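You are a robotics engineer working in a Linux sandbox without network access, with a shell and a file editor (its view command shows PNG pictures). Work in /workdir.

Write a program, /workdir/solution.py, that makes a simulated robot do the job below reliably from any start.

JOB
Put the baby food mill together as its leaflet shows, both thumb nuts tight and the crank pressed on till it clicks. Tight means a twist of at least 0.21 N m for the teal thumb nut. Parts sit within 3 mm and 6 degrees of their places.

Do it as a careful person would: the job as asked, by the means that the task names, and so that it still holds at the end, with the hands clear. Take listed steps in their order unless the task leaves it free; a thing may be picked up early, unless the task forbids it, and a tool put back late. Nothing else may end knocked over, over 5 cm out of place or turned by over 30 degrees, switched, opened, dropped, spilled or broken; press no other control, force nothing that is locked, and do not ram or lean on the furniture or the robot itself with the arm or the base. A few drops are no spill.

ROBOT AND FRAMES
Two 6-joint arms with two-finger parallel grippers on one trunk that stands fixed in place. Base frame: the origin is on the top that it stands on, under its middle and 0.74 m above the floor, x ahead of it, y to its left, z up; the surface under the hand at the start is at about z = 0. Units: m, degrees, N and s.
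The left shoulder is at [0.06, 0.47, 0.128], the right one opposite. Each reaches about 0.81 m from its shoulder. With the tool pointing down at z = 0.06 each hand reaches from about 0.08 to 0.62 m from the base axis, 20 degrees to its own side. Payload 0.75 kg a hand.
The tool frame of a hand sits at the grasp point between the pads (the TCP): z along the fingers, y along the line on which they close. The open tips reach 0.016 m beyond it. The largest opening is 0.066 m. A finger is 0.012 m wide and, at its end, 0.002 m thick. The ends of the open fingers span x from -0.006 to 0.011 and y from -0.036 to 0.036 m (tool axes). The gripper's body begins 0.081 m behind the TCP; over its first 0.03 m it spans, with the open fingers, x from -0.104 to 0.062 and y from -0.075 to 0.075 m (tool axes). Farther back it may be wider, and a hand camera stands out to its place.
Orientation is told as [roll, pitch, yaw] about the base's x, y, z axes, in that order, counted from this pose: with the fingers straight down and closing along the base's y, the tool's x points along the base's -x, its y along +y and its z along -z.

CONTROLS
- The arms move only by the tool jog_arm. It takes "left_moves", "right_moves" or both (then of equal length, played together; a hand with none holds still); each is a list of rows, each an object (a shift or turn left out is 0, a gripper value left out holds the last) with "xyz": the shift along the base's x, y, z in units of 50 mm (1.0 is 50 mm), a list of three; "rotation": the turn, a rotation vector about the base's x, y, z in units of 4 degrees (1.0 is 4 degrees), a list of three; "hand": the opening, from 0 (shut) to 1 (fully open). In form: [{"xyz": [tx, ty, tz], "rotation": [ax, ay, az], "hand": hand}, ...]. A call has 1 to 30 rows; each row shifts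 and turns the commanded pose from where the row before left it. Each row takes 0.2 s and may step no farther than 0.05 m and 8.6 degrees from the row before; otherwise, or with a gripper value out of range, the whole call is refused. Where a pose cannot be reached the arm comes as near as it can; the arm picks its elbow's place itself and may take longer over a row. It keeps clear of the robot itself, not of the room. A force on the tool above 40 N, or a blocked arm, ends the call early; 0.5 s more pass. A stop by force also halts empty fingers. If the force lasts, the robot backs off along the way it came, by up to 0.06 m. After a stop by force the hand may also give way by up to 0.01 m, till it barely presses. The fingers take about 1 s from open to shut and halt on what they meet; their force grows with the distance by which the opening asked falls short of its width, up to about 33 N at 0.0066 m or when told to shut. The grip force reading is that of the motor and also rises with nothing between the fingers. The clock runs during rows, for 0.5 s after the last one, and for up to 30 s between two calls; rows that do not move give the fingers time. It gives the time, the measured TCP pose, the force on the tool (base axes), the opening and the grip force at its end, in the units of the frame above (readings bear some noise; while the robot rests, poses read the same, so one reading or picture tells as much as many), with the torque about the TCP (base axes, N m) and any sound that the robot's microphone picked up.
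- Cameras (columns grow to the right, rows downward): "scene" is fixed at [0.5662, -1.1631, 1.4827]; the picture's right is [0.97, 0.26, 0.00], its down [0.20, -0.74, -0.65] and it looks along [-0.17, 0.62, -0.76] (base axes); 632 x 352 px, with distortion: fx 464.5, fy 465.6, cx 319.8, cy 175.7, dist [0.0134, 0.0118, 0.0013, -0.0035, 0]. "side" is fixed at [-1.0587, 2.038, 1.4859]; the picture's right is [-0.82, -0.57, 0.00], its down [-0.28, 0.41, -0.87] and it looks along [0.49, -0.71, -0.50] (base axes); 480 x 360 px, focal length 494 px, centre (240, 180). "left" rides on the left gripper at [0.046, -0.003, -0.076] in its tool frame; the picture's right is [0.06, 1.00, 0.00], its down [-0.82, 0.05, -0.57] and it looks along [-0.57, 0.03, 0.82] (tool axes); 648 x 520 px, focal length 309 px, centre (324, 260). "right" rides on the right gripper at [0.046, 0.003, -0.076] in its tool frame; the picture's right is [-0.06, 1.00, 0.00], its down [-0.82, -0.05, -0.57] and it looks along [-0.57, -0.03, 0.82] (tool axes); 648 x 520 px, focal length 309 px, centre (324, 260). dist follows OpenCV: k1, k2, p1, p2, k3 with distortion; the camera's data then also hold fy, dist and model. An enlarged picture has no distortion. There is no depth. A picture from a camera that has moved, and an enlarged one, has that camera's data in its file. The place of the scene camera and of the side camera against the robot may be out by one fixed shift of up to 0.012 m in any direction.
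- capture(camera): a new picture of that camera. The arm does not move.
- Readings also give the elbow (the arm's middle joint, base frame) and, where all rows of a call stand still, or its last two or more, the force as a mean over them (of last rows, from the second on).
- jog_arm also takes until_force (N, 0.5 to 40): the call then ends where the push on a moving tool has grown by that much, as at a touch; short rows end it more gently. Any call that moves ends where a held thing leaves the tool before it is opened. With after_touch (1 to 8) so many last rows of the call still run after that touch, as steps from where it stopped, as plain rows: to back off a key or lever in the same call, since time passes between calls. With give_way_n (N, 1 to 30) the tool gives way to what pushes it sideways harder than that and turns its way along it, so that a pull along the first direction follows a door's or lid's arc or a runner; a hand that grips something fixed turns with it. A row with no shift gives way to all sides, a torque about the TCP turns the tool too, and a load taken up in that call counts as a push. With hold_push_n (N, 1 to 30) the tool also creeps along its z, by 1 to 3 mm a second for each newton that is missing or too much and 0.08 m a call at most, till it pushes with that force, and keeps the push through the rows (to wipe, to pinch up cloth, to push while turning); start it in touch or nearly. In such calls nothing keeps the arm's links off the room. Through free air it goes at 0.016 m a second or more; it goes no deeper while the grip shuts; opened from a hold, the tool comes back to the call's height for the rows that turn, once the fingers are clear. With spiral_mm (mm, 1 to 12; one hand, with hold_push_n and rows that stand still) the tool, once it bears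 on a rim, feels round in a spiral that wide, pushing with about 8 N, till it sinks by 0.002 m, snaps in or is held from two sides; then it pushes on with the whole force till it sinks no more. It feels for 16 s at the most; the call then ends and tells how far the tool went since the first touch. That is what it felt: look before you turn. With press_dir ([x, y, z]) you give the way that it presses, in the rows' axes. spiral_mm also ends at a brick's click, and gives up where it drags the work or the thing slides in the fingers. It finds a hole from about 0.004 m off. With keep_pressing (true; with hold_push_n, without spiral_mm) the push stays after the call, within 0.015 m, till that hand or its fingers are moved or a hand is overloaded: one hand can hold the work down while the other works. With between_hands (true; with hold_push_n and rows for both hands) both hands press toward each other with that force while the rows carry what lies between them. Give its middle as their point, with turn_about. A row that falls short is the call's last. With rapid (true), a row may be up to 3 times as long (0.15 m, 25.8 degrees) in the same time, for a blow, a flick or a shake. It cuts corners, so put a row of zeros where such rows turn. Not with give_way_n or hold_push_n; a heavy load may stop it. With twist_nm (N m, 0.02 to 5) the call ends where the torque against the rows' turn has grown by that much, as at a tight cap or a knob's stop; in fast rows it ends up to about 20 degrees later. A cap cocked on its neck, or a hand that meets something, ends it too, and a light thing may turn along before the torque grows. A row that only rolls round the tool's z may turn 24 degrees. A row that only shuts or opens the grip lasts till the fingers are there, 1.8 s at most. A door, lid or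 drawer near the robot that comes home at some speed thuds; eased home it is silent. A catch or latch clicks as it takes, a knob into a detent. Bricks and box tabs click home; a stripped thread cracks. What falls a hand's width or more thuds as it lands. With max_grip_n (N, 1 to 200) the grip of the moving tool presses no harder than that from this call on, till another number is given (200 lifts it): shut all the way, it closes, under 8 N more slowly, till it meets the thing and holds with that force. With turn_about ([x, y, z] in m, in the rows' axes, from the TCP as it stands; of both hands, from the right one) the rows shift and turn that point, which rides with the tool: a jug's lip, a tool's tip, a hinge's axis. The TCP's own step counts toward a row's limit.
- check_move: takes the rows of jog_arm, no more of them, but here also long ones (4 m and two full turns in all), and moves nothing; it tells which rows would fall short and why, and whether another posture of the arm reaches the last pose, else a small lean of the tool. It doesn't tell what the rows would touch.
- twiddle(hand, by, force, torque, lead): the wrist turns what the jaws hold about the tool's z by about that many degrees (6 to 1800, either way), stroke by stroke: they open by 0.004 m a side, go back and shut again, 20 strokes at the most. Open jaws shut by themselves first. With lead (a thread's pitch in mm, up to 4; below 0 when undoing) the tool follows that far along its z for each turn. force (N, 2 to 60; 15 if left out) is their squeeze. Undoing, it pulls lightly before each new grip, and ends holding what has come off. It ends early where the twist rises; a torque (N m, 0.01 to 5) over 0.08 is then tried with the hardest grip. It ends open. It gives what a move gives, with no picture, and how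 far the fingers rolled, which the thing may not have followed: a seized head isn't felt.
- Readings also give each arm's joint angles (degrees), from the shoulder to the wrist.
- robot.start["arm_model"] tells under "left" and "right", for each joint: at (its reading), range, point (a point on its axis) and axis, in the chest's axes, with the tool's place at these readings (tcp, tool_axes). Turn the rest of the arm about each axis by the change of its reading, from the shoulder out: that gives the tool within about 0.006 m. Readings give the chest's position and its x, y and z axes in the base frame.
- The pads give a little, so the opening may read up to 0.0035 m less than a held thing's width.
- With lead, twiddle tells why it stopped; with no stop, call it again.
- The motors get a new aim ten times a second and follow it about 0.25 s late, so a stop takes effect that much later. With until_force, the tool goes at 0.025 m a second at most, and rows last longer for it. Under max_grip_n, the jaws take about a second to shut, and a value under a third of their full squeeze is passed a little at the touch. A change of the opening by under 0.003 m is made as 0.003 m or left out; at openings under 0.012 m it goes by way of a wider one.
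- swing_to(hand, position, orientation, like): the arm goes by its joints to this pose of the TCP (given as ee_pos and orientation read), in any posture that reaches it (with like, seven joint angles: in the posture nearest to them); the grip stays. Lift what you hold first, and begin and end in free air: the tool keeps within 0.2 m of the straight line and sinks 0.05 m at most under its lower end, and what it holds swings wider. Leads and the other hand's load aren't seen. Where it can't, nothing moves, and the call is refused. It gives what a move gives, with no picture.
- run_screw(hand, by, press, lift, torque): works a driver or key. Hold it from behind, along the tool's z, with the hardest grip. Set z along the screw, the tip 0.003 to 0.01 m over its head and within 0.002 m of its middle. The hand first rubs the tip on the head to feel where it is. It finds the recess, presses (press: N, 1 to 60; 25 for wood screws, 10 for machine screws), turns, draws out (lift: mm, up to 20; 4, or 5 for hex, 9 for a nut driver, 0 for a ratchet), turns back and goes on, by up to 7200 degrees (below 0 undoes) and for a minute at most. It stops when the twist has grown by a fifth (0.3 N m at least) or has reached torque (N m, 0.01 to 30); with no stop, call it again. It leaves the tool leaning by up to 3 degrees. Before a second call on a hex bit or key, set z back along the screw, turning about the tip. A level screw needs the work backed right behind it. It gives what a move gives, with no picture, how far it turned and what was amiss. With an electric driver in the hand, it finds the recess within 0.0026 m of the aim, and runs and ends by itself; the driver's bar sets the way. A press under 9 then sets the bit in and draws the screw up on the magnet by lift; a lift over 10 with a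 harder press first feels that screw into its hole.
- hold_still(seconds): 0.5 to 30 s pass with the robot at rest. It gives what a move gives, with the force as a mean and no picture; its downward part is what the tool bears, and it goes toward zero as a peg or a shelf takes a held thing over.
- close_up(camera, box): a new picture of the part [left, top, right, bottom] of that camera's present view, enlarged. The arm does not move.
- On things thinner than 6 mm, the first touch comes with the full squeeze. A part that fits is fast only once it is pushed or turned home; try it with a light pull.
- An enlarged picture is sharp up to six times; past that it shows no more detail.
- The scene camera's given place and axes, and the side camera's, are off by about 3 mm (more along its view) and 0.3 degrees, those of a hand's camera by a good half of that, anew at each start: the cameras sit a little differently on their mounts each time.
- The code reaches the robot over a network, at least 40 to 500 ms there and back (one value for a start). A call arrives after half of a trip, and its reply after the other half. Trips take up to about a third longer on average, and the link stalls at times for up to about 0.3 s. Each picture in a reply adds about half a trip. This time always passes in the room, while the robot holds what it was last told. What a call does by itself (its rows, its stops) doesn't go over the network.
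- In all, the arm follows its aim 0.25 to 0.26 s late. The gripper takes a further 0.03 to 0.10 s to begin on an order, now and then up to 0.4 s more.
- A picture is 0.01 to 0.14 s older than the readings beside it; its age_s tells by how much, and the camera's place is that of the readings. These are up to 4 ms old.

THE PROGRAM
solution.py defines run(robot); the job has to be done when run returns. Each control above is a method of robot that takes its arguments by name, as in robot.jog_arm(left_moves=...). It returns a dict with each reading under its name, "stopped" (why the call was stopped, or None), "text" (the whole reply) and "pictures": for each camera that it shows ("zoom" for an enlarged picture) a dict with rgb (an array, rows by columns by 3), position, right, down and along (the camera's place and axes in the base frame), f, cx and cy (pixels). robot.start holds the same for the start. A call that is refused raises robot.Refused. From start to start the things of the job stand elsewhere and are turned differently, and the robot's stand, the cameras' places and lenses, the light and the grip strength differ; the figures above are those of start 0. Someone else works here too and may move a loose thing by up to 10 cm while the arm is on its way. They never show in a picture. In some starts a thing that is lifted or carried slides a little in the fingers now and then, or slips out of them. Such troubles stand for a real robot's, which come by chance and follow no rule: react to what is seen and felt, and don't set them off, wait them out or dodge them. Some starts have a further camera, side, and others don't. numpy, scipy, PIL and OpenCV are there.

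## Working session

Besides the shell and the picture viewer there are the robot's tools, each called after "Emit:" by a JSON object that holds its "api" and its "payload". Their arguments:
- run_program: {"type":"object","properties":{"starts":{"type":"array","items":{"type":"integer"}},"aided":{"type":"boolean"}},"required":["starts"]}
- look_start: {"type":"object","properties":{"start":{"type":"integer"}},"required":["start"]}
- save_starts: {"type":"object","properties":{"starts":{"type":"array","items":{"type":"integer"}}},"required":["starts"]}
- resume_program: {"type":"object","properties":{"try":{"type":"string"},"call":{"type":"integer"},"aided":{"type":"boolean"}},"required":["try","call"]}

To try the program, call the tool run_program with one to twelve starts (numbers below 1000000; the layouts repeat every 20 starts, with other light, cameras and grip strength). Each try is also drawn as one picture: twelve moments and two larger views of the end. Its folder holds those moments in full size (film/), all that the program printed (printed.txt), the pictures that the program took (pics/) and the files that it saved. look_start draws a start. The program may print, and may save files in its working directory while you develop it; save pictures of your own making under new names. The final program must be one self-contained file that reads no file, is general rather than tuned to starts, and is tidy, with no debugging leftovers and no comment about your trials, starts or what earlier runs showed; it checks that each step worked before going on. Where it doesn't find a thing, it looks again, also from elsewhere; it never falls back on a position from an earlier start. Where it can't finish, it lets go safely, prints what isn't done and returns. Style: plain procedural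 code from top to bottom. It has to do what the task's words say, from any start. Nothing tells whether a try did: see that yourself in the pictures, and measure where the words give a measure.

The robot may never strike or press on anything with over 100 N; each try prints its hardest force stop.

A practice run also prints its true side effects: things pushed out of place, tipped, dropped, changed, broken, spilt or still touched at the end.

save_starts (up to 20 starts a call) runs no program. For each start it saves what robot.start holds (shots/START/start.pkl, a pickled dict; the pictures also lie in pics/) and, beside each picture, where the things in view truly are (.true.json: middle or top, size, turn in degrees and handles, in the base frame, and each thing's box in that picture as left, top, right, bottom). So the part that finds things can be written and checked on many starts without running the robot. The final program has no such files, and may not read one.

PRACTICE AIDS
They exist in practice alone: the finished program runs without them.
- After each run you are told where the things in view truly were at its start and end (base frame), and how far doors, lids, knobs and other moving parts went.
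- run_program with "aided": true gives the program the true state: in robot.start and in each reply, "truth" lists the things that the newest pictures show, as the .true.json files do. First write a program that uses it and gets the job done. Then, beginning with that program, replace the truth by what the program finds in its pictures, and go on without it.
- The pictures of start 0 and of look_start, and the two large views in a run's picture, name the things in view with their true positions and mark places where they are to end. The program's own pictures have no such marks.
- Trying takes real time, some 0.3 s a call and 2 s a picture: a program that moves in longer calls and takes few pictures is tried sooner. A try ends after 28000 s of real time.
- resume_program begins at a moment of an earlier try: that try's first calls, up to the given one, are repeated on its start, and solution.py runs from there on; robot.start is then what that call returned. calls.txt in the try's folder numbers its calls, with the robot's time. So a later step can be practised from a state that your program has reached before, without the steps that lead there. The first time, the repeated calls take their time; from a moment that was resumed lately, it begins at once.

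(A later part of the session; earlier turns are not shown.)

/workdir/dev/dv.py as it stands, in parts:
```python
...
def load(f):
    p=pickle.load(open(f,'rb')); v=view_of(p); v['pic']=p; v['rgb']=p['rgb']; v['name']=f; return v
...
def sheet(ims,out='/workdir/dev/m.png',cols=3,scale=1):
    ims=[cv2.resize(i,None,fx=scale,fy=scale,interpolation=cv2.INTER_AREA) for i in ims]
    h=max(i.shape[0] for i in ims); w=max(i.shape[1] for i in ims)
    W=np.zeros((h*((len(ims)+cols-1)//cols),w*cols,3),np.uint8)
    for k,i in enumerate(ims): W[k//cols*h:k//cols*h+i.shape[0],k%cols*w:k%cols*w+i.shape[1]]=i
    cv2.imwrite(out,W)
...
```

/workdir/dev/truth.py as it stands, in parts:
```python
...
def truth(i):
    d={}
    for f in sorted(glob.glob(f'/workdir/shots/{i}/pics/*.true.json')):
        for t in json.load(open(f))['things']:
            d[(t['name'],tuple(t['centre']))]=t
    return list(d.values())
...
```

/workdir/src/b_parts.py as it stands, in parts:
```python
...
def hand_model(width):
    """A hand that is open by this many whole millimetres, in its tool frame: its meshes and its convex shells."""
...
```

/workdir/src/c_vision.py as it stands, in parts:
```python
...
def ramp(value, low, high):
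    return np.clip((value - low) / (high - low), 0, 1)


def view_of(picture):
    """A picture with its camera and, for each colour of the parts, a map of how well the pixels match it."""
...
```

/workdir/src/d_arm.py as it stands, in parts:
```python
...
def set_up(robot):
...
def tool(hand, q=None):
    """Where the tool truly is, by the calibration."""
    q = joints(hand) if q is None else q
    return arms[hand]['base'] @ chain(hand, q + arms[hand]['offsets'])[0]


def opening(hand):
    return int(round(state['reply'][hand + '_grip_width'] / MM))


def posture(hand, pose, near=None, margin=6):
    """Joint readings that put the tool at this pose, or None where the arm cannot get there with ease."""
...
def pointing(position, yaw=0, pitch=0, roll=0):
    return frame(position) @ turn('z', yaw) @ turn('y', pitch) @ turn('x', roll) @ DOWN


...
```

```bash
cd /workdir; cat src/e_room.py src/f_survey.py; cat dev/hook.py dev/dv.py dev/truth.py solution.py
```

```text
# ---------------------------------------------------------------- keeping clear

# The stand's pose and the parts on it, the things that lie about, and how far ahead the hands may go.
world = dict(stand=None, fitted=[], loose=[], trays=[], far=0.46)


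def mill(pose=None):
    """The stand and what has been put on it, as kinds and poses."""
    pose = world['stand'] if pose is None else pose
    return [] if pose is None else [(kind, pose @ seat) for kind, seat in [('stand', np.eye(4))] + world['fitted']]


def bodies(things):
    return [(MESHES[kind], pose) for kind, pose in things]


def lying(but=None):
    return [(thing['kind'], thing['pose']) for thing in world['loose'] if thing is not but]


@lru_cache(None)
def trunk():
    """Points on the robot's mast and on the feet of its arms."""
    drums = [(np.zeros(3), 45, 600)] + [(arms[hand]['points'][0] * (1, 1, 0), r, h) for hand in HANDS for r, h in ((110, 20), (65, 170))]
    return np.vstack([at + cloud_of(solid(lathe('other', [(0, 0), (r, 0), (r, h), (0, h)], sides=16)), 12 * MM) for at, r, h in drums])


def obstacles(hand, but=None):
    """Points on all that this hand has to keep clear of."""
    other = OTHER[hand]
    places = chain(other, joints(other))[2]
    forearm = np.linspace(places[2], places[4], 20)[:, None] + 0.04 * np.r_[np.eye(3), -np.eye(3)]
    return np.vstack([trunk(), apply(tool(other), hand_cloud()), forearm.reshape(-1, 3)]
                     + [apply(pose, cloud(kind)) for kind, pose in mill() + lying(but) + world['trays']])


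def floor(points):
    """The height of the table or tray under each point."""
    height = np.zeros(len(points))
    for _, pose in world['trays']:
        height[np.all(np.abs(apply(inv(pose), points)[:, :2]) < (0.130, 0.115), 1)] = TRAY_FLOOR
    return height


def room_ahead(points):
    """How far the points stay short of the leaflet and of whatever else stands behind the work."""
    room = world['far'] - points[:, 0]
    if world['stand'] is not None:
        x, y, z = (points - world['stand'][:3, 3]).T
        room = np.where(y > -0.11, np.minimum(0.175 + 0.7 * z - x, room + 0.08 * (y > -0.08)), room)
    return room


def clearance(pose, width, points, load=()):
    """The room round a hand at this pose, and round the shells of its load; 30 mm at the most."""
    local = apply(inv(pose), points)
    local = local[np.linalg.norm(local + (0, 0, 0.05), axis=1) < 0.23]
    least = 0.03
    for corners, planes, margin in hand_model(width)['shells'] + list(load):
        near = local[np.all((local > corners.min(0) - 0.035) & (local < corners.max(0) + 0.035), 1)]
        placed = apply(pose, corners)
        least = min(least, (near @ planes[:, :3].T + planes[:, 3]).max(1).min(initial=1) - margin,
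                    np.min(placed[:, 2] - floor(placed)) * 2 - margin, room_ahead(placed).min() - margin)
    return least


def lifted(hand, q, height):
    """Joint angles for the tool higher up, drawn in towards the shoulder as far as the reach demands."""
    pose = tool(hand, q)
    inward = unit((arms[hand]['points'][1] - pose[:3, 3]) * (1, 1, 0))
    for pull in (0, 0.03, 0.07, 0.12):
        higher = posture(hand, frame(UP * height + inward * pull) @ pose, q, 2)
        if higher is not None:
            return higher
    return q


def travel(hand, goal):
    """Take the arm to these joint angles, over whatever is in the way."""
    start, points, held = joints(hand), obstacles(hand), arms[hand]['held']
    load = [shell_of(apply(held['grip'], MESHES[held['kind']]['points']), 0)] if held else []

    def room(q):
        return clearance(tool(hand, q), opening(hand), points, load)

    first, last = room(start), room(goal)
    best = (-1, None)
    for up, down in sorted(product((0, 0.04, 0.09, 0.15, 0.22), repeat=2), key=sum):
        stops = [start] + [lifted(hand, q, height) for q, height in ((start, up), (goal, down)) if height] + [goal]
        path = [q for a, b in zip(stops, stops[1:]) for q in spaced(hand, a, b, 0.16)]
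        spare = 1
        for q in (q for a, b in zip([start] + path, path) for q in ((a + b) / 2, b)):
            away = [np.linalg.norm(gap(tool(hand, q), tool(hand, end)) * (1, 1, 0.3, 0.1, 0.1, 0.1)) for end in (start, goal)]
            spare = min(spare, room(q) - min(0.02, first + 0.3 * away[0] - 2 * MM, last + 0.3 * away[1] - 2 * MM))
            if spare < best[0]:
                break
        if spare > best[0]:
            best = (spare, path)
        if spare >= 0:
            break
    if best[0] < -0.012:
        raise Trouble(f'the {hand} hand finds no free way')
    if not drive(hand, best[1], learn=0):
        raise Trouble(f'the {hand} hand was stopped on its way')


def park(hand):
    travel(hand, posture(hand, pointing((0.24, 0.36 * SIDE[hand], 0.26), -30 * SIDE[hand])))


def wake(hand):
    """Rise a little by an absolute order, after which the arm's command is known exactly."""
    q = lifted(hand, joints(hand), 0.03)
    pose = chain(hand, q)[0] @ DOWN
    call('swing_to', hand=hand, position=pose[:3, 3].tolist(),
         orientation=Rotation.from_matrix(pose[:3, :3]).as_euler('xyz', degrees=True).tolist())
    arms[hand]['command'] = q


# ---------------------------------------------------------------- looking

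def lens(hand):
    """The camera's pose in the tool frame."""
    return arms[hand]['mount'] @ arms[hand]['lens']


def look(hand, point=None, span=None):
    """A view from this hand: all of it, or enlarged to a span round a point."""
    whole = state['robot'].start['pictures'][hand]
    size = np.array(whole['rgb'].shape[1::-1])
    local = None if point is None else apply(inv(tool(hand) @ lens(hand)), point)
    share = 1 if point is None else max(span / max(local[2], 0.01) * whole['f'] / size[1], 1 / 6)
    if share > 0.8:
        picture = call('capture', camera=hand)['pictures'][hand]
    else:
        half = size * share / 2
        spot = np.clip(size / 2 + whole['f'] * local[:2] / local[2], half, size - half)
        picture = call('close_up', camera=hand, box=np.r_[spot - half, spot + half].round().astype(int).tolist())['pictures']['zoom']
    view = view_of(picture)
    q = joints(hand, view['camera'] @ inv(arms[hand]['lens']))
    view.update(hand=hand, q=q, tool=tool(hand, q), camera=tool(hand, q) @ lens(hand))
    view['hands'] = [(hand_model(opening(hand))['fingers'], view['tool']),
                     (hand_model(opening(OTHER[hand]))['whole'], tool(OTHER[hand]))]
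    return view


def vantages(hand, point, distance, ways):
    """Joint angles from which the camera has the point in the free part of its picture.

    Each way is an elevation, a bearing away from the arm's own and a spin about the line of sight, in degrees."""
    points = obstacles(hand)
    bearing = np.degrees(np.arctan2(*(point - arms[hand]['points'][0])[1::-1]))
    for elevation, swing, spin in ways:
        sight = frame(point) @ turn('z', bearing + swing) @ turn('y', elevation - 90) @ DOWN @ frame((0, 0, -distance))
        pose = sight @ turn('z', spin) @ turn('y', 14) @ frame(-lens(hand)[:3, 3])
        q = posture(hand, pose)
        if q is not None and clearance(pose, opening(hand), points) > 0.02:
            yield q


def face(hand, point, distance, elevations=(80, 68, 56, 45), swings=(0, 30, -30, 60, -60), spin=0):
    """Bring the camera to look at the point. Tells whether it could."""
    ways = [(elevation, swing, spin) for elevation in elevations for swing in swings]
    for q in vantages(hand, np.asarray(point, float), distance, ways):
        travel(hand, q)
        return True
    return False


def on_plane(view, spots, height):
    through = rays(view, spots) @ view['camera'][:3, :3].T
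    return view['camera'][:3, 3] + through * (height - view['camera'][2, 3]) / np.minimum(through[:, 2:], -1e-3)


def patches(view, kind, known):
    """Where patches of the kind's colour lie that the known things do not explain, the largest first."""
    wanted = view['maps'][COLOURS.index(KINDS[kind][0])] > 0.5
    wanted &= cv2.dilate(silhouette(view, bodies(known), KINDS[kind][0]), np.ones((9, 9))) == 0
    _, labels, stats, spots = cv2.connectedComponentsWithStats(cv2.morphologyEx(wanted.astype(np.uint8), cv2.MORPH_CLOSE, np.ones((5, 5))))
    found = []
    for area, spot in sorted(zip(stats[1:, 4], spots[1:].tolist()), reverse=True):
        point = on_plane(view, spot, 0.015)[0]
        area *= (apply(inv(view['camera']), point)[2] / view['f']) ** 2
        if -0.05 < point[0] < 0.62 and abs(point[1]) < 0.62 and 0.008 < area / extent(kind) ** 2 < 1.2:
            found.append(point)
    return found


def recognise(view, kind, point, known, doubt=(3, 6)):
    """The pose in which a part of this kind best explains the picture near the point, with a score up to one.

    doubt is that about its height (mm) and its lean (degrees)."""
    colour, is_round, downs = KINDS[kind]
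    mesh, others = MESHES[kind], view['hands'] + bodies(known)
    shrink = int(np.clip(extent(kind) / 40 * view['f'] / np.linalg.norm(view['camera'][:3, 3] - point), 1, 8))
    size = tuple(view['size'] // shrink)
    seen = cv2.resize(view['maps'][COLOURS.index(colour), :size[1] * shrink, :size[0] * shrink], size, interpolation=cv2.INTER_AREA)
    free = 1.0 - (silhouette(view, view['hands'], None, shrink) | silhouette(view, bodies(known), colour, shrink))
    votes = np.pad(((2 * seen - 1) * free).astype(np.float32), 12)
    guesses = []
    for number, down in enumerate(downs):
        for yaw in range(0, 1 if is_round and not down[0] else 360, 18):
            pose = frame((*point[:2], 2 * MM)) @ turn('z', yaw) @ resting(kind, down)
            mask = silhouette(view, [(mesh, pose)], colour, shrink)
            x, y, w, h = cv2.boundingRect(mask)
            if w:
                fits = cv2.matchTemplate(votes[y:y + h + 24, x:x + w + 24], mask[y:y + h, x:x + w].astype(np.float32), cv2.TM_CCORR)
                _, score, _, shift = cv2.minMaxLoc(fits)
                spot = pixels(view, middle(kind, pose))
                a, b = on_plane(view, [spot, spot + shrink * (np.array(shift) - 12)], middle(kind, pose)[2])
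                guesses.append((score, number, frame(b - a) @ pose))
    guesses.sort(key=lambda guess: -guess[0])
    tried, best = [], (0.0, None)
    for score, number, pose in guesses:
        if tried.count(number) < 2 and len(tried) < 6 and score > 0.5 * guesses[0][0]:
            tried.append(number)
            move, share, _ = fit([view], [(mesh, pose)], others, frame(middle(kind, pose)), (8, 8, doubt[0], doubt[1], doubt[1], 15),
                                 max(4, extent(kind) / MM / 18), 400)
            best = max(best, (share * overlap(view, kind, move @ pose, others), move @ pose), key=lambda pair: pair[0])
    return best


def overlap(view, kind, pose, others):
    """How much of a part's own colour shows where it should, and no more of it just round about; from zero to one."""
    colour = COLOURS.index(KINDS[kind][0])
    flat = pixels(view, apply(pose, MESHES[kind]['points']))
    low, high = flat.min(0) - 0.12 * np.ptp(flat, axis=0), flat.max(0) + 0.12 * np.ptp(flat, axis=0)
    spots = np.stack(np.meshgrid(*np.linspace(np.maximum(low, 0), np.minimum(high, view['size'] - 1), 44).T), -1).reshape(-1, 2)
    spots = spots[np.all((spots >= 0) & (spots <= view['size'] - 1), 1)]
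    _, colours, _, owner = cast(view, [(MESHES[kind], pose)] + others, spots)
    seen = view['maps'][colour][tuple(spots.round().astype(int).T[::-1])]
    own = (owner == 0) & (colours == colour)
    return float(seen[own].sum() / max(own.sum() + seen[owner < 0].sum(), 8))


# ---------------------------------------------------------------- calibration and survey

def find_stand(hand):
    """The first sight of the stand, with a camera whose place is only roughly known."""
    for x, y in ((0.28, 0.04), (0.28, 0.2), (0.28, -0.12), (0.16, 0.04), (0.38, 0.04)):
        if face(hand, (x, y, 0.03), 0.4, elevations=(66, 56, 46)):
            view = look(hand)
            for point in patches(view, 'stand', [])[:2]:
                score, pose = recognise(view, 'stand', point, [], (20, 6))
                if score > 0.3:
                    return view, pose
    raise Trouble('the stand is not to be seen')


def adjust(sightings):
    """Find the joint offsets, the arms' footings and the stand's place that best agree with all sights of the stand."""
    doubt = np.r_[np.radians([2.5] * 6), [3 * MM] * 3, np.radians([0.3] * 3), [0.5 * MM] * 3, np.radians([0.2] * 3)]
    first = world['stand']

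    def misses(x):
        world['stand'] = frame((*(first[:2, 3] + x[36:38] * 0.1), 0)) @ turn('z', np.degrees(np.arctan2(first[1, 0], first[0, 0]) + x[38]))
        for hand, values in zip(HANDS, x[:36].reshape(2, 18) * doubt):
            arms[hand].update(offsets=values[:6], base=motion(values[6:12]), mount=motion(values[12:] + arms[hand]['fingers']))
        return np.concatenate([x] + [weight @ step_of(inv(world['stand']) @ tool(hand, q) @ lens(hand) @ seen)
                                     for hand, q, seen, weight in sightings])

    misses(least_squares(misses, np.zeros(39), max_nfev=8).x)
    world['far'] = world['stand'][0, 3] + 0.228


def calibrate():
    """Let each hand look at the stand from several sides, and at its own fingertips."""
    sightings = []
    for hand in HANDS:
        shifts = []
        for way in (None, (75, 0, 0), (60, 35, 50), (42, -30, 0), (65, -30, -55), (40, 35, -15), (60, 0, 0)):
            if way is None:
                view, pose = find_stand(hand)
            elif face(hand, middle('stand', world['stand']), 0.3, (way[0], way[0] - 12, way[0] - 22), (way[1], way[1] / 2, 0), way[2]):
                view = look(hand)
                pose = recognise(view, 'stand', middle('stand', world['stand']), [], (8, 3))[1]
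            else:
                continue
            move = fit([view], [(hand_model(OPEN)['blades'], view['tool'])], [], view['tool'], (3, 3, 3, 0.1, 0.1, 0.1), 6)[0]
            shifts.append(step_of(inv(view['tool']) @ inv(move) @ view['tool'] @ arms[hand]['mount']))
            arms[hand]['fingers'] = np.r_[np.median(shifts, 0)[:3], 0, 0, 0]
            if pose is None:
                continue
            pose = pose if pose[1, 0] < 0 else pose @ turn('z', 180)
            move, share, doubt = fit([view], bodies(mill(pose)), view['hands'], pose, (20, 20, 20, 5, 5, 5), 3)
            if share > 0.5:
                doubt += np.diag(np.r_[[0.3 * MM] * 3, np.radians([0.1] * 3)] ** 2)
                sightings.append((hand, view['q'], inv(view['camera']) @ move @ pose, inv_root(doubt)))
                world['stand'] = pose if world['stand'] is None else world['stand']
                adjust(sightings)
        if sum(sighting[0] == hand for sighting in sightings) < 3:
            raise Trouble(f'the {hand} camera does not see the stand well enough')
        park(hand)


def inv_root(doubt):
    return np.linalg.cholesky(np.linalg.inv(doubt)).T


def sweep(hand):
    """Views that together cover this hand's side of the table."""
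    for x in (0.13, 0.28, 0.43):
        point = np.array([x, 0.28 * SIDE[hand], 0])
        ahead = -np.degrees(np.arctan2(*(point - arms[hand]['points'][0])[1::-1]))
        if face(hand, point, 0.36, (82, 72, 62), (ahead, ahead / 2, 0)):
            yield look(hand)
# development wrapper: loads the sources and records views
import pickle,glob,os,time
for _f in sorted(glob.glob('/workdir/src/*.py')): exec(compile(open(_f).read(),_f,'exec'))
np.set_printoptions(precision=2,suppress=True,linewidth=170)
def deg(s): return np.r_[s[:3]*1000,np.degrees(s[3:])]
LOG=[]; _n=[0,0]
def log(*a):
    with open('log.txt','a') as f: print(f"[c{_n[1]} v{_n[0]} t{time.process_time():.0f}]",*a,file=f)
_call=call
def call(control,**k):
    r=_call(control,**k); _n[1]+=1
    if control in('capture','close_up'): state['pic']=list(r['pictures'].values())[0]
    else:
        extra=[l for l in r['text'].split('\n') if l and not l.startswith(('left_','right_','clock','chest'))]
        if extra: log(control,*extra)
    return r
_look=look
def look(hand,*a,**k):
    v=_look(hand,*a,**k); _n[0]+=1; v['n']=_n[0]; v['rgb']=state['pic']['rgb']
    pickle.dump(dict(pic=state['pic'],extra={k:v[k] for k in('hand','q','tool','camera','n')},world=world,arms=arms,reply={k:x for k,x in state['reply'].items() if k!='pictures'}),open(f'v{_n[0]:03d}.pkl','wb'))
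    return v
import sys,pickle,glob,os
for _f in sorted(glob.glob('/workdir/src/[a-c]*.py')): exec(compile(open(_f).read(),_f,'exec'))
np.set_printoptions(precision=2,suppress=True,linewidth=170)
def load(f):
    p=pickle.load(open(f,'rb')); v=view_of(p); v['pic']=p; v['rgb']=p['rgb']; v['name']=f; return v
def draw(v,bodies,others=[],up=1):
    im=cv2.resize(np.ascontiguousarray(v['rgb'][...,::-1]),None,fx=up,fy=up,interpolation=cv2.INTER_CUBIC)
    L=outline(v,bodies,others,2500)
    for s in L['spots']:
        x,y=np.round((s+.5)*up-.5).astype(int); im[y:y+1+(up>1),x:x+1+(up>1)]=(255,0,255)
    return im[::-1,::-1]
def sheet(ims,out='/workdir/dev/m.png',cols=3,scale=1):
    ims=[cv2.resize(i,None,fx=scale,fy=scale,interpolation=cv2.INTER_AREA) for i in ims]
    h=max(i.shape[0] for i in ims); w=max(i.shape[1] for i in ims)
    W=np.zeros((h*((len(ims)+cols-1)//cols),w*cols,3),np.uint8)
    for k,i in enumerate(ims): W[k//cols*h:k//cols*h+i.shape[0],k%cols*w:k%cols*w+i.shape[1]]=i
    cv2.imwrite(out,W)
def coarse(v,bodies,colour):
    m=silhouette(v,bodies,colour,4).astype(np.float32); o=cv2.resize(v['maps'][COLOURS.index(colour)],m.shape[::-1],interpolation=cv2.INTER_AREA)
    P=45; o=cv2.copyMakeBorder(2*o-1,P,P,P,P,cv2.BORDER_CONSTANT,value=0)
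    r=cv2.matchTemplate(o,m,cv2.TM_CCORR); y,x=np.unravel_index(r.argmax(),r.shape)
    ys,xs=np.nonzero(m); c=np.array([xs.mean(),ys.mean()])*4
    a,b=unit(rays(v,c)[0]),unit(rays(v,c+4*np.array([x-P,y-P]))[0])
    v['camera']=v['camera']@motion(np.r_[0,0,0,np.cross(b,a)])
def deg(s): return np.r_[s[:3]*1000,np.degrees(s[3:])]
def shape_fit(make,par,free,views,poses,others=lambda v:[],spread=(20,20,20,5,5,5),iters=3,search=2):
    """joint refinement of shape parameters with a free pose per view"""
    par=dict(par)
    for it in range(iters):
        mesh=make(par); H=np.zeros((len(free),)*2); g=np.zeros(len(free)); sh=[]
        D=[(make({**par,k:par[k]+0.02})['points']-mesh['points'])/0.02 for k in free]
        for i,v in enumerate(views):
            M,s,_=fit([v],[(mesh,poses[i])],others(v),poses[i],spread,search); poses[i]=T=M@poses[i]; sh.append(s)
            L=outline(v,[(mesh,T)],others(v),1500); loc=apply(inv(v['camera']),L['points']); sc=loc[:,2]/v['f']
            off,w=edge_candidates(v,L,int(np.clip(search*MM/np.median(sc),3,40))); off=off*sc[:,None]
            sg=np.maximum(search*MM*0.5*0.7**it,sc)[:,None]; like=w*np.exp(-.5*(off/sg)**2); b=like/(like.sum(1,keepdims=True)+.04)*w/(sc[:,None]+1e-4)**2
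            pull=np.c_[L['across'],-np.sum(L['across']*loc[:,:2],1)/loc[:,2]]@v['camera'][:3,:3].T@T[:3,:3]
            P=apply(inv(T),L['points']); A,B=mesh['points'][mesh['edges'].T]
            t=np.clip(np.einsum('ijk,jk->ij',P[:,None]-A,B-A)/np.sum((B-A)**2,1),0,1)
            e=np.linalg.norm(A+t[...,None]*(B-A)-P[:,None],axis=2).argmin(1); t=t[np.arange(len(P)),e][:,None]
            Js=np.array([np.sum(pull*(d[mesh['edges'][e,0]]*(1-t)+d[mesh['edges'][e,1]]*t),1) for d in D]).T
            J=np.c_[pull,np.cross(P,pull),Js]; Hh=J.T@(J*b.sum(1)[:,None]); gg=J.T@np.sum(b*off,1)
            Hh[:6,:6]+=np.diag(1/np.r_[np.array(spread[:3])*MM,np.radians(spread[3:])]**2)
            K=np.linalg.solve(Hh[:6,:6],Hh[:6,6:]); H+=Hh[6:,6:]-Hh[6:,:6]@K; g+=gg[6:]-K.T@gg[:6]
        d=np.linalg.solve(H+np.eye(len(free))*4,g)
        for k,x in zip(free,d): par[k]=round(float(par[k]+x),2)
    print(par,'\n shares',np.array(sh),'\n sd',dict(zip(free,np.round(np.sqrt(np.diag(np.linalg.inv(H+np.eye(len(free))*1e-3))),2).tolist())))
    return par
import json,glob
def truth(i):
    d={}
    for f in sorted(glob.glob(f'/workdir/shots/{i}/pics/*.true.json')):
        for t in json.load(open(f))['things']:
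            d[(t['name'],tuple(t['centre']))]=t
    return list(d.values())
if __name__=='__main__':
    by={}
    for i in range(20):
        for t in truth(i): by.setdefault(t['name'],[]).append((i,t))
    for n in sorted(by):
        print(n)
        for i,t in by[n]: print('  ',i,t['centre'],t.get('size'),t.get('yaw'),t.get('tilt'),t.get('foot_top_z'))
exec(open('/workdir/dev/hook.py').read())
def run(robot):
    set_up(robot)
    for h in HANDS: wake(h)
    for h in HANDS[::-1]: park(h)
    global adjust
    a=adjust
    def adjust(s):
        h,q,seen,w=s[-1]; before=deg(step_of(inv(world['stand'])@tool(h,q)@lens(h)@seen)); a(s)
        log(h,np.degrees(q).round(),'pred',before,'stand',deg(step_of(world['stand']))); state['s']=s
    calibrate()
    for h,q,seen,w in state['s']: log(h,deg(step_of(inv(world['stand'])@tool(h,q)@lens(h)@seen)))
    for h in HANDS: log(h,np.degrees(arms[h]['offsets']),deg(step_of(arms[h]['base'])),deg(step_of(arms[h]['mount'])),deg(arms[h]['fingers']))
    for h in HANDS:
        list(sweep(h)); park(h)
```

```bash
cd /workdir; cat runs/015_start1/log.txt | grep -v "allow a turn" | cut -c1-220; ls runs/015_start1; cat dev/mont.py; ls start0/pics
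```

```text
[c6 v1 t1] left [62.  0. 71.  0. 99. -1.] pred [-0.09  0.01  0.14  0.08  0.08  0.01] stand [294.99  22.37   0.     0.     0.   -89.67]
[c8 v2 t2] left [ 62.  32.  30.   2. 117.   0.] pred [-0.46  0.66  0.69 -0.06  0.02 -0.08] stand [297.93  22.9    0.     0.     0.   -88.97]
[c10 v3 t2] left [ 81.  15.  64. -21.  96.   3.] pred [-0.28 -0.7  -0.83  0.1  -0.05  0.  ] stand [298.3   25.09   0.     0.     0.   -89.1 ]
[c12 v4 t3] left [ 38.  -8. 103.  32.  66. -61.] pred [ 0.7   0.11 -0.5  -0.18 -0.12  0.15] stand [298.6   24.95   0.     0.     0.   -89.17]
[c14 v5 t3] left [46. 17. 59. 23. 99. 11.] pred [ 0.03 -0.49  0.12 -0.05 -0.16  0.02] stand [298.56  24.62   0.     0.     0.   -89.23]
[c16 v6 t3] left [ 88.  -9. 107. -30.  63.  85.] pred [-0.8  -0.58  0.65  0.1   0.22  0.16] stand [298.45  24.89   0.     0.     0.   -89.19]
[c18 v7 t4] left [62.  2. 79.  2. 82.  0.] pred [-0.27 -0.23  0.45 -0.13  0.01 -0.  ] stand [298.46  24.94   0.     0.     0.   -89.19]
[c21 v8 t5] right [ 66.  18.  47.  -0. 106.  -0.] pred [-17.12   3.32   6.95   1.9    2.49  -2.72] stand [285.82  18.82   0.    -0.    -0.   -90.81]
[c23 v9 t5] right [65. 14. 62. -1. 88.  1.] pred [ 0.8  -0.66 -0.74  0.02  0.01 -0.06] stand [286.74  19.46   0.    -0.    -0.   -90.69]
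[c25 v10 t6] right [48. 23. 53. 22. 97.  1.] pred [-0.21  0.35 -0.05 -0.09 -0.14  0.06] stand [287.38  19.39   0.    -0.    -0.   -90.6 ]
[c27 v11 t7] right [ 87.  -2.  97. -29.  63.  60.] pred [-0.8   0.22  1.37  0.06  0.23  0.03] stand [287.42  19.29   0.    -0.    -0.   -90.59]
[c29 v12 t7] right [ 81.  27.  45. -22. 101. -12.] pred [-0.59 -0.19 -0.79  0.16  0.16  0.2 ] stand [287.99  19.07   0.    -0.    -0.   -90.51]
[c31 v13 t8] right [ 42.  -3. 100.  31.  60. -80.] pred [24.23 -1.87 -3.21 -3.76  2.73 -0.17] stand [287.89  18.97   0.    -0.    -0.   -90.53]
[c33 v14 t9] right [66.  8. 72. -2. 81.  2.] pred [-1.54 -0.6   2.72  0.11 -0.34 -0.24] stand [288.27  18.86   0.    -0.    -0.   -90.47]
[c34 v14 t10] left [ 0.31  0.25 -0.49  0.09 -0.02 -0.03]
[c34 v14 t10] left [-0.13  0.08  0.13  0.03  0.06 -0.04]
[c34 v14 t10] left [ 0.06  0.12 -0.23  0.12  0.05  0.11]
[c34 v14 t10] left [ 0.57  0.02 -0.63 -0.04 -0.04 -0.01]
[c34 v14 t10] left [ 0.17 -0.16 -0.08 -0.02 -0.14 -0.01]
[c34 v14 t10] left [-0.3  -0.34  0.56  0.08  0.14  0.17]
[c34 v14 t10] left [-0.22 -0.2   0.39 -0.11  0.02  0.  ]
[c34 v14 t10] right [ 1.05 -0.59  0.95  0.32 -0.3   0.23]
[c34 v14 t10] right [-0.17 -0.27  1.42  0.26 -0.33 -0.06]
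[c34 v14 t10] right [ 0.32 -0.66  0.57  0.4  -0.37  0.76]
[c34 v14 t10] right [ 1.64  0.3   1.35 -0.29 -0.37 -1.12]
[c34 v14 t10] right [-0.9  -0.58  0.37  0.32  0.08 -0.2 ]
[c34 v14 t10] right [14.57  0.13  2.99 -3.25  3.46  0.14]
[c34 v14 t10] right [-1.14 -0.5   2.16  0.06 -0.27 -0.18]
[c34 v14 t10] left [ 1.27 -0.04 -0.13 -2.66  1.29 -0.22] [-0.16 -0.72 -1.57  0.04  0.09 -0.01] [ 0.62  1.07  0.31  0.12 -0.02  0.  ] [0.75 1.29 0.24 0.   0.   0.  ]
[c34 v14 t10] right [-0.54  0.38 -2.15  1.52  4.66 -1.58] [ 0.16  0.72 -5.06  0.02 -0.01  0.01] [-1.36 -2.97  1.09  0.79  0.37 -0.02] [-1.16 -0.85 -0.18  0.    0.    0.  ]
calls.txt
film
film.png
log.txt
pics
printed.txt
solution.py
v001.pkl
v002.pkl
v003.pkl
v004.pkl
v005.pkl
v006.pkl
v007.pkl
v008.pkl
v009.pkl
v010.pkl
v011.pkl
v012.pkl
v013.pkl
v014.pkl
v015.pkl
v016.pkl
v017.pkl
v018.pkl
v019.pkl
v020.pkl
import sys
from PIL import Image, ImageDraw
# usage: mont.py out cols scale rot files...
out,cols,scale,rot=sys.argv[1],int(sys.argv[2]),float(sys.argv[3]),int(sys.argv[4])
fs=sys.argv[5:]
ims=[Image.open(f).convert('RGB') for f in fs]
ims=[i.rotate(rot,expand=True).resize((int(i.width*scale),int(i.height*scale)),Image.LANCZOS) for i in ims]
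w=max(i.width for i in ims);h=max(i.height for i in ims)
W=Image.new('RGB',(w*cols,h*((len(ims)+cols-1)//cols)))
for k,i in enumerate(ims):
    ImageDraw.Draw(i).text((3,3),'/'.join(fs[k].split('/')[-3:]).replace('/pics',''),fill=(255,255,0))
    W.paste(i,((k%cols)*w,(k//cols)*h))
W.save(out)
000_left.json
000_left.png
000_right.json
000_right.png
000_scene.json
000_scene.png
000_side.json
000_side.png
```

View /workdir/start0/pics/000_scene.png

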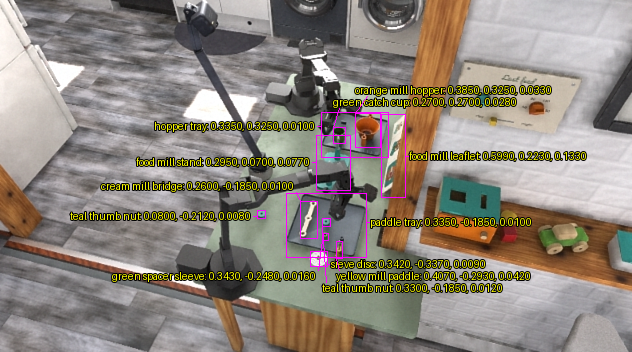

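```bash
cd /workdir; cat > dev/t2.py <<'E'
from truth import truth
short={'food mill stand':'ST','green catch cup':'cup','orange mill hopper':'hop','cream mill bridge':'br','teal thumb nut':'nut','green spacer sleeve':'slv','sieve disc':'sv','yellow mill paddle':'pad'}
for i in range(20):
    s=[]
    for t in sorted(truth(i),key=lambda t:t['name']):
        n=short.get(t['name'],'crk' if 'crank' in t['name'] else None)
        if n: s.append(f"{n}({t['centre'][0]*1000:.0f},{t['centre'][1]*1000:.0f},{t['centre'][2]*1000:.0f}"+(f" y{t.get('yaw'):.0f}" if n in('hop','br','pad','crk') and t.get('yaw') is not None else '')+(f" t{t['tilt']:.0f}" if t.get('tilt') else '')+')')
    print(i,*s)
print(truth(0)[0])
E
python dev/t2.py; cat > dev/pv.py <<'E'
import sys,pickle,cv2,numpy as np
# usage: pv.py run cols scale n...
run,cols,scale=sys.argv[1],int(sys.argv[2]),float(sys.argv[3])
import glob
run=glob.glob(f'/workdir/runs/{int(run):03d}_*')[0]
ims=[]
for n in sys.argv[4:]:
    im=np.ascontiguousarray(pickle.load(open(f'{run}/v{int(n):03d}.pkl','rb'))['pic']['rgb'][::-1,::-1,::-1])
    im=cv2.resize(im,None,fx=scale,fy=scale,interpolation=cv2.INTER_AREA); cv2.putText(im,n,(3,14),0,0.5,(0,255,255)); ims.append(im)
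h=max(i.shape[0] for i in ims); w=max(i.shape[1] for i in ims)
W=np.zeros((h*((len(ims)+cols-1)//cols),w*cols,3),np.uint8)
for k,i in enumerate(ims): W[k//cols*h:k//cols*h+i.shape[0],k%cols*w:k%cols*w+i.shape[1]]=i
cv2.imwrite('/workdir/dev/m.png',W)
E
python dev/pv.py 15 4 0.7 15 16 17 13 18 19 20 14
```

```text
0 br(260,-185,10 y-90) ST(295,70,77) cup(270,270,28) slv(343,-248,16) hop(385,325,33 y-90) crk(228,437,17 y125 t90) sv(342,-337,9) nut(330,-185,12) nut(80,-212,8) pad(407,-293,42 y-91)
1 br(260,-235,10 y-90) ST(295,20,77) cup(277,432,24) slv(396,-325,16) hop(385,275,33 y-90) crk(220,310,17 y-161 t90) sv(367,-259,13) nut(106,-264,8) nut(321,-370,8) pad(413,-385,38 y-96)
2 br(210,-235,10 y-90) ST(245,20,77) cup(220,220,28) slv(311,-348,17) hop(367,338,33 y-85) crk(210,380,17 y91 t90) sv(358,-204,13) nut(73,-293,8) nut(261,-315,12) pad(434,-373,38 y-102)
3 br(311,-261,10 y-18) ST(295,70,77) cup(270,270,28) slv(223,-130,16) hop(385,325,33 y-90) crk(253,365,14 y88 t90) sv(405,-130,13) nut(301,-188,12) nut(302,-359,8) pad(470,-299,38 y45)
4 br(260,-185,10 y-90) ST(295,70,77) cup(277,479,24) slv(372,-243,16) hop(385,325,33 y-90) crk(230,371,14 y-72 t90) sv(405,-130,13) nut(330,-185,12) nut(301,-330,8) pad(462,-349,38 y-69)
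5 br(260,-251,10 y-90) ST(295,20,77) cup(270,220,28) slv(307,-212,16) hop(385,275,33 y-90) crk(291,325,14 y137 t90) sv(405,-195,13) nut(330,-250,12) nut(326,-334,12) pad(454,-330,42 y79)
6 br(260,-185,10 y-90) ST(295,70,77) cup(270,270,28) slv(330,-125,16) hop(385,325,33 y-90) crk(216,479,10 y4 t90) sv(421,-125,13) nut(330,-185,12) nut(330,-245,12) pad(428,-293,42 y-126)
7 br(210,-235,10 y-90) ST(245,20,77) cup(220,220,28) slv(317,-289,16) hop(335,275,33 y-90) crk(181,348,14 y-87 t90) sv(355,-180,13) nut(280,-235,12) nut(262,-315,12) pad(382,-314,42 y-119)
8 br(260,-185,10 y-90) ST(295,70,77) cup(270,270,28) slv(391,-328,12) hop(385,325,33 y-90) crk(221,449,15 y-42 t90) sv(388,-128,13) nut(237,-331,8) nut(128,-195,8) pad(435,-216,42 y125)
9 br(260,-185,10 y-90) ST(295,70,77) cup(270,270,28) slv(433,-274,16) hop(385,325,33 y-90) crk(279,444,16 y-107 t92) sv(405,-130,13) nut(330,-185,12) nut(301,-339,8) pad(407,-321,9 y80 t99)
10 br(210,-235,10 y-90) ST(245,20,77) cup(220,220,28) slv(360,-250,16) hop(335,275,33 y-90) crk(229,435,10 y-163 t90) sv(355,-180,13) nut(280,-383,8) nut(280,-295,12) pad(426,-344,7 y-31 t96)
11 br(260,-235,10 y-90) ST(295,20,77) cup(270,220,28) slv(445,-262,16) hop(385,275,33 y-90) crk(272,434,10 y20 t90) sv(405,-180,13) nut(330,-235,12) nut(97,-241,8) pad(343,-385,38 y16)
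12 br(260,-185,10 y-90) ST(295,70,77) cup(294,474,24) slv(432,-337,12) hop(385,325,33 y-90) crk(249,386,14 y49 t90) sv(405,-130,13) nut(155,-175,8) nut(295,-337,8) pad(472,-249,36 y7 t35)
13 br(64,-233,6 y76) ST(245,20,77) cup(225,240,28) slv(292,-224,16) hop(340,295,33 y-90) crk(225,349,27 y-90) sv(355,-180,13) nut(242,-383,8) nut(198,-251,12) pad(385,-282,42 y130)
14 br(260,-185,10 y-90) ST(295,70,77) cup(270,270,28) slv(418,-204,16) hop(385,325,33 y-90) crk(283,353,14 y59 t90) sv(405,-130,13) nut(93,-186,8) nut(330,-245,12) pad(357,-310,38 y166)
15 br(210,-235,10 y-90) ST(245,20,77) cup(220,220,28) slv(402,-280,16) hop(364,272,33 y-84) crk(180,313,17 y152 t90) sv(317,-384,9) nut(280,-235,12) nut(56,-226,8) pad(353,-182,42 y-8)
16 br(260,-185,10 y-90) ST(295,70,77) cup(270,270,28) slv(483,-160,12) hop(385,325,33 y-90) crk(218,459,10 y27 t90) sv(405,-130,13) nut(317,-177,12) nut(330,-245,12) pad(451,-221,42 y98)
17 br(294,-276,10 y176) ST(295,70,77) cup(270,270,28) slv(386,-224,16) hop(385,325,33 y-90) crk(270,379,27 y-90) sv(429,-160,13) nut(330,-185,12) nut(307,-332,8) pad(497,-353,7 y32 t96)
18 br(210,-235,10 y-90) ST(245,20,77) cup(220,220,28) slv(289,-312,16) hop(335,275,33 y-90) crk(212,312,14 y158 t90) sv(394,-389,9) nut(276,-388,8) nut(101,-252,8) pad(400,-297,42 y66)
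19 br(260,-185,10 y-90) ST(295,70,77) cup(270,270,28) slv(383,-334,12) hop(385,325,33 y-90) crk(295,476,10 y-4 t90) sv(405,-130,13) nut(330,-185,12) nut(332,-335,8) pad(391,-263,42 y162)
{'name': 'food mill stand', 'centre': [0.295, 0.07, 0.077], 'size': [0.2, 0.11, 0.154], 'yaw': -90.0, 'tilt': 0, 'foot_top_z': [0.0, 0.154], 'box': [226, 166, 259, 204]}
```

View /workdir/dev/m.png

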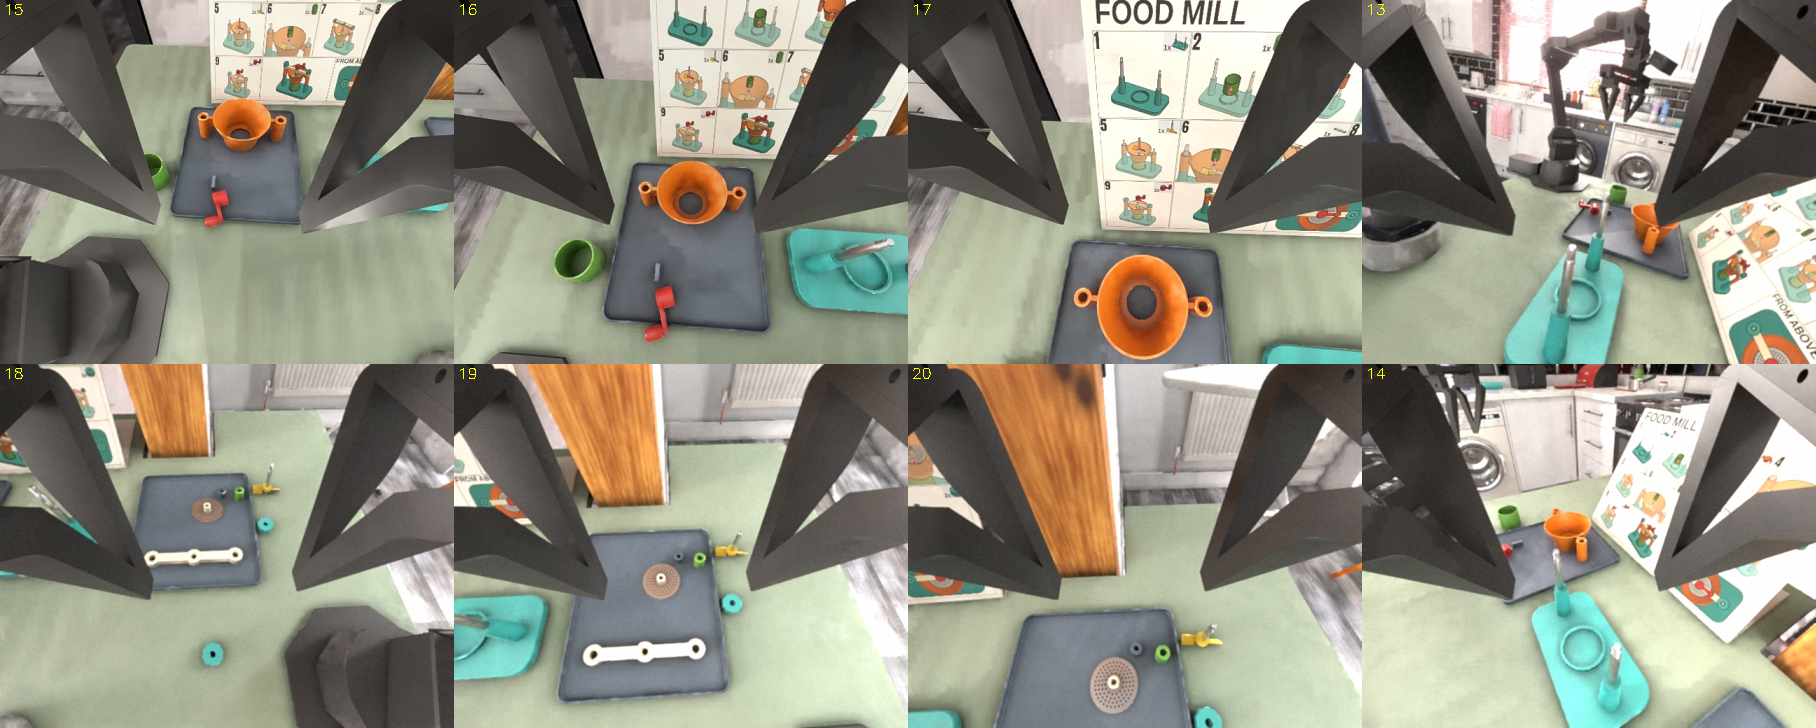

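```bash
cd /workdir; cat > dev/off.py <<'E'
# offline: all sources, with a fake robot that only has a start
import sys,pickle,glob,os,time
for _f in sorted(glob.glob('/workdir/src/*.py')): exec(compile(open(_f).read(),_f,'exec'))
exec(open('/workdir/dev/dv.py').read().split('\n',2)[2])
class Fake:
    def __init__(s,i): s.start=pickle.load(open(f'/workdir/shots/{i}/start.pkl','rb'))
def boot(i=0): set_up(Fake(i))
def rundir(r): return glob.glob(f'/workdir/runs/{int(r):03d}_*')[0]
def recall(r,n):
    """restore the state at view n of run r and give the view"""
    d=pickle.load(open(f'{rundir(r)}/v{n:03d}.pkl','rb'))
    if 'robot' not in state: boot()
    world.update(d['world']); arms.update(d['arms']); state['reply']=d['reply']
    v=view_of(d['pic']); v.update(d['extra']); v['rgb']=d['pic']['rgb']; h=v['hand']
    v['hands']=[(hand_model(opening(h))['fingers'],v['tool']),(hand_model(opening(OTHER[h]))['whole'],tool(OTHER[h]))]
    return v
E
cat > dev/r1.py <<'E'
exec(open('/workdir/dev/off.py').read())
boot(0)
print(np.degrees(arms['left']['limits']).round().T)
for z in (0.012,0.04,0.09,0.15,0.175,0.2):
    out=[]
    for tilt in (0,3,6,10,20):
      for m in (6,1):
        r=0.3
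        while posture('right',pointing(arms['right']['points'][0]*(1,1,0)+(r*0.5,r*0.866,z),60,-tilt),None,m) is not None: r+=0.002
        out.append(r)
    q=posture('right',pointing(arms['right']['points'][0]*(1,1,0)+((out[1]-.002)*0.5,(out[1]-.002)*0.866,z),60,0),None,1)
    print(z,np.round(out,3).tolist(),np.degrees(q).round())
print(arms['right']['points'][0],arms['left']['points'][0])
for i in range(0,20,3):
    boot(i); print(i,arms['right']['points'][0]*1000,arms['left']['points'][0]*1000)
t=time.time()
for k in range(100): posture('right',pointing((0.3,-0.2,0.1),k))
print((time.time()-t)*10,'ms')
E
python dev/r1.py
```

```text
[[-175. -104.    2. -175. -105. -175.]
 [ 175.   70.  178.  175.  126.  175.]]
0.012 [0.596, 0.6, 0.608, 0.61, 0.618, 0.62, 0.632, 0.634, 0.664, 0.67] [60. 66. 21. -0. 93. -0.]
0.04 [0.592, 0.596, 0.604, 0.606, 0.614, 0.616, 0.628, 0.63, 0.664, 0.666] [60. 64. 19. -0. 97. -0.]
0.09 [0.58, 0.584, 0.592, 0.594, 0.602, 0.604, 0.616, 0.618, 0.652, 0.654] [ 60.  59.  20.  -0. 101.  -0.]
0.15 [0.56, 0.564, 0.572, 0.574, 0.582, 0.584, 0.596, 0.6, 0.634, 0.636] [ 60.  53.  20.  -0. 107.  -0.]
0.175 [0.55, 0.552, 0.56, 0.564, 0.572, 0.574, 0.586, 0.588, 0.624, 0.626] [ 60.  49.  23.  -0. 108.  -0.]
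0.2 [0.538, 0.54, 0.548, 0.552, 0.56, 0.562, 0.574, 0.578, 0.612, 0.616] [ 60.  46.  23.  -0. 111.  -0.]
[ 0.06 -0.47  0.08] [0.06 0.47 0.08]
0 [  60.1 -470.    80.1] [ 60.1 470.   80.1]
3 [  60.  -469.9   79.9] [ 60.  470.1  79.9]
6 [  60.  -470.    80.1] [ 60.  470.   80.1]
9 [  60.19 -469.88   80.1 ] [ 59.81 470.12  80.1 ]
12 [  60.39 -470.08   80.1 ] [ 60.01 469.92  80.1 ]
15 [  60.  -470.1   79.9] [ 60.  469.9  79.9]
18 [  60.  -470.2   80. ] [ 60.  469.8  80. ]
1.0616159439086914 ms
```

```bash
cd /workdir; cat > dev/r2.py <<'E'
exec(open('/workdir/dev/off.py').read())
ims=[]
for i in range(20):
  for h in ('right',):
    p=Fake(i).start['pictures'][h]
    rgb=cv2.GaussianBlur(np.asarray(p['rgb'],np.float32)/255,(0,0),0.8)
    r=(rgb[...,2]-rgb[...,1])/(rgb[...,2]+rgb[...,1]+0.05)
    m=ramp(r,0.0,0.04)*ramp(rgb.max(2),0.15,0.22)
    ims.append(np.hstack([p['rgb'][::-1,::-1,::-1][200:],np.repeat((m*255).astype(np.uint8)[::-1,::-1,None][200:],3,2)]))
    g=r[:200]; print(i,np.percentile(g,[5,25,50,75,95]).round(3))
sheet(ims,cols=4,scale=0.35)
E
python dev/r2.py
```

```text
0 [-0.07 -0.06 -0.05  0.04  0.05]
1 [-0.09 -0.07 -0.01  0.03  0.04]
2 [-0.1  -0.08 -0.07  0.01  0.02]
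3 [-0.07 -0.06 -0.05  0.04  0.05]
4 [-0.09 -0.08 -0.04  0.02  0.03]
5 [-0.08 -0.06 -0.05  0.04  0.04]
6 [-0.08 -0.08 -0.06  0.03  0.04]
7 [-0.11 -0.09 -0.08 -0.01  0.02]
8 [-0.08 -0.05 -0.03  0.04  0.05]
9 [-0.06 -0.03 -0.02  0.06  0.07]
10 [-0.1  -0.07 -0.06  0.01  0.03]
11 [-0.05 -0.02  0.01  0.06  0.09]
12 [-0.1  -0.08 -0.04  0.02  0.03]
13 [-0.07 -0.05 -0.02  0.04  0.06]
14 [-0.06 -0.05 -0.01  0.05  0.06]
15 [-0.12 -0.1  -0.09  0.    0.01]
16 [-0.07 -0.05 -0.02  0.04  0.05]
17 [-0.07 -0.05 -0.02  0.05  0.07]
18 [-0.07 -0.05 -0.03  0.05  0.05]
19 [-0.08 -0.06 -0.04  0.03  0.04]
```

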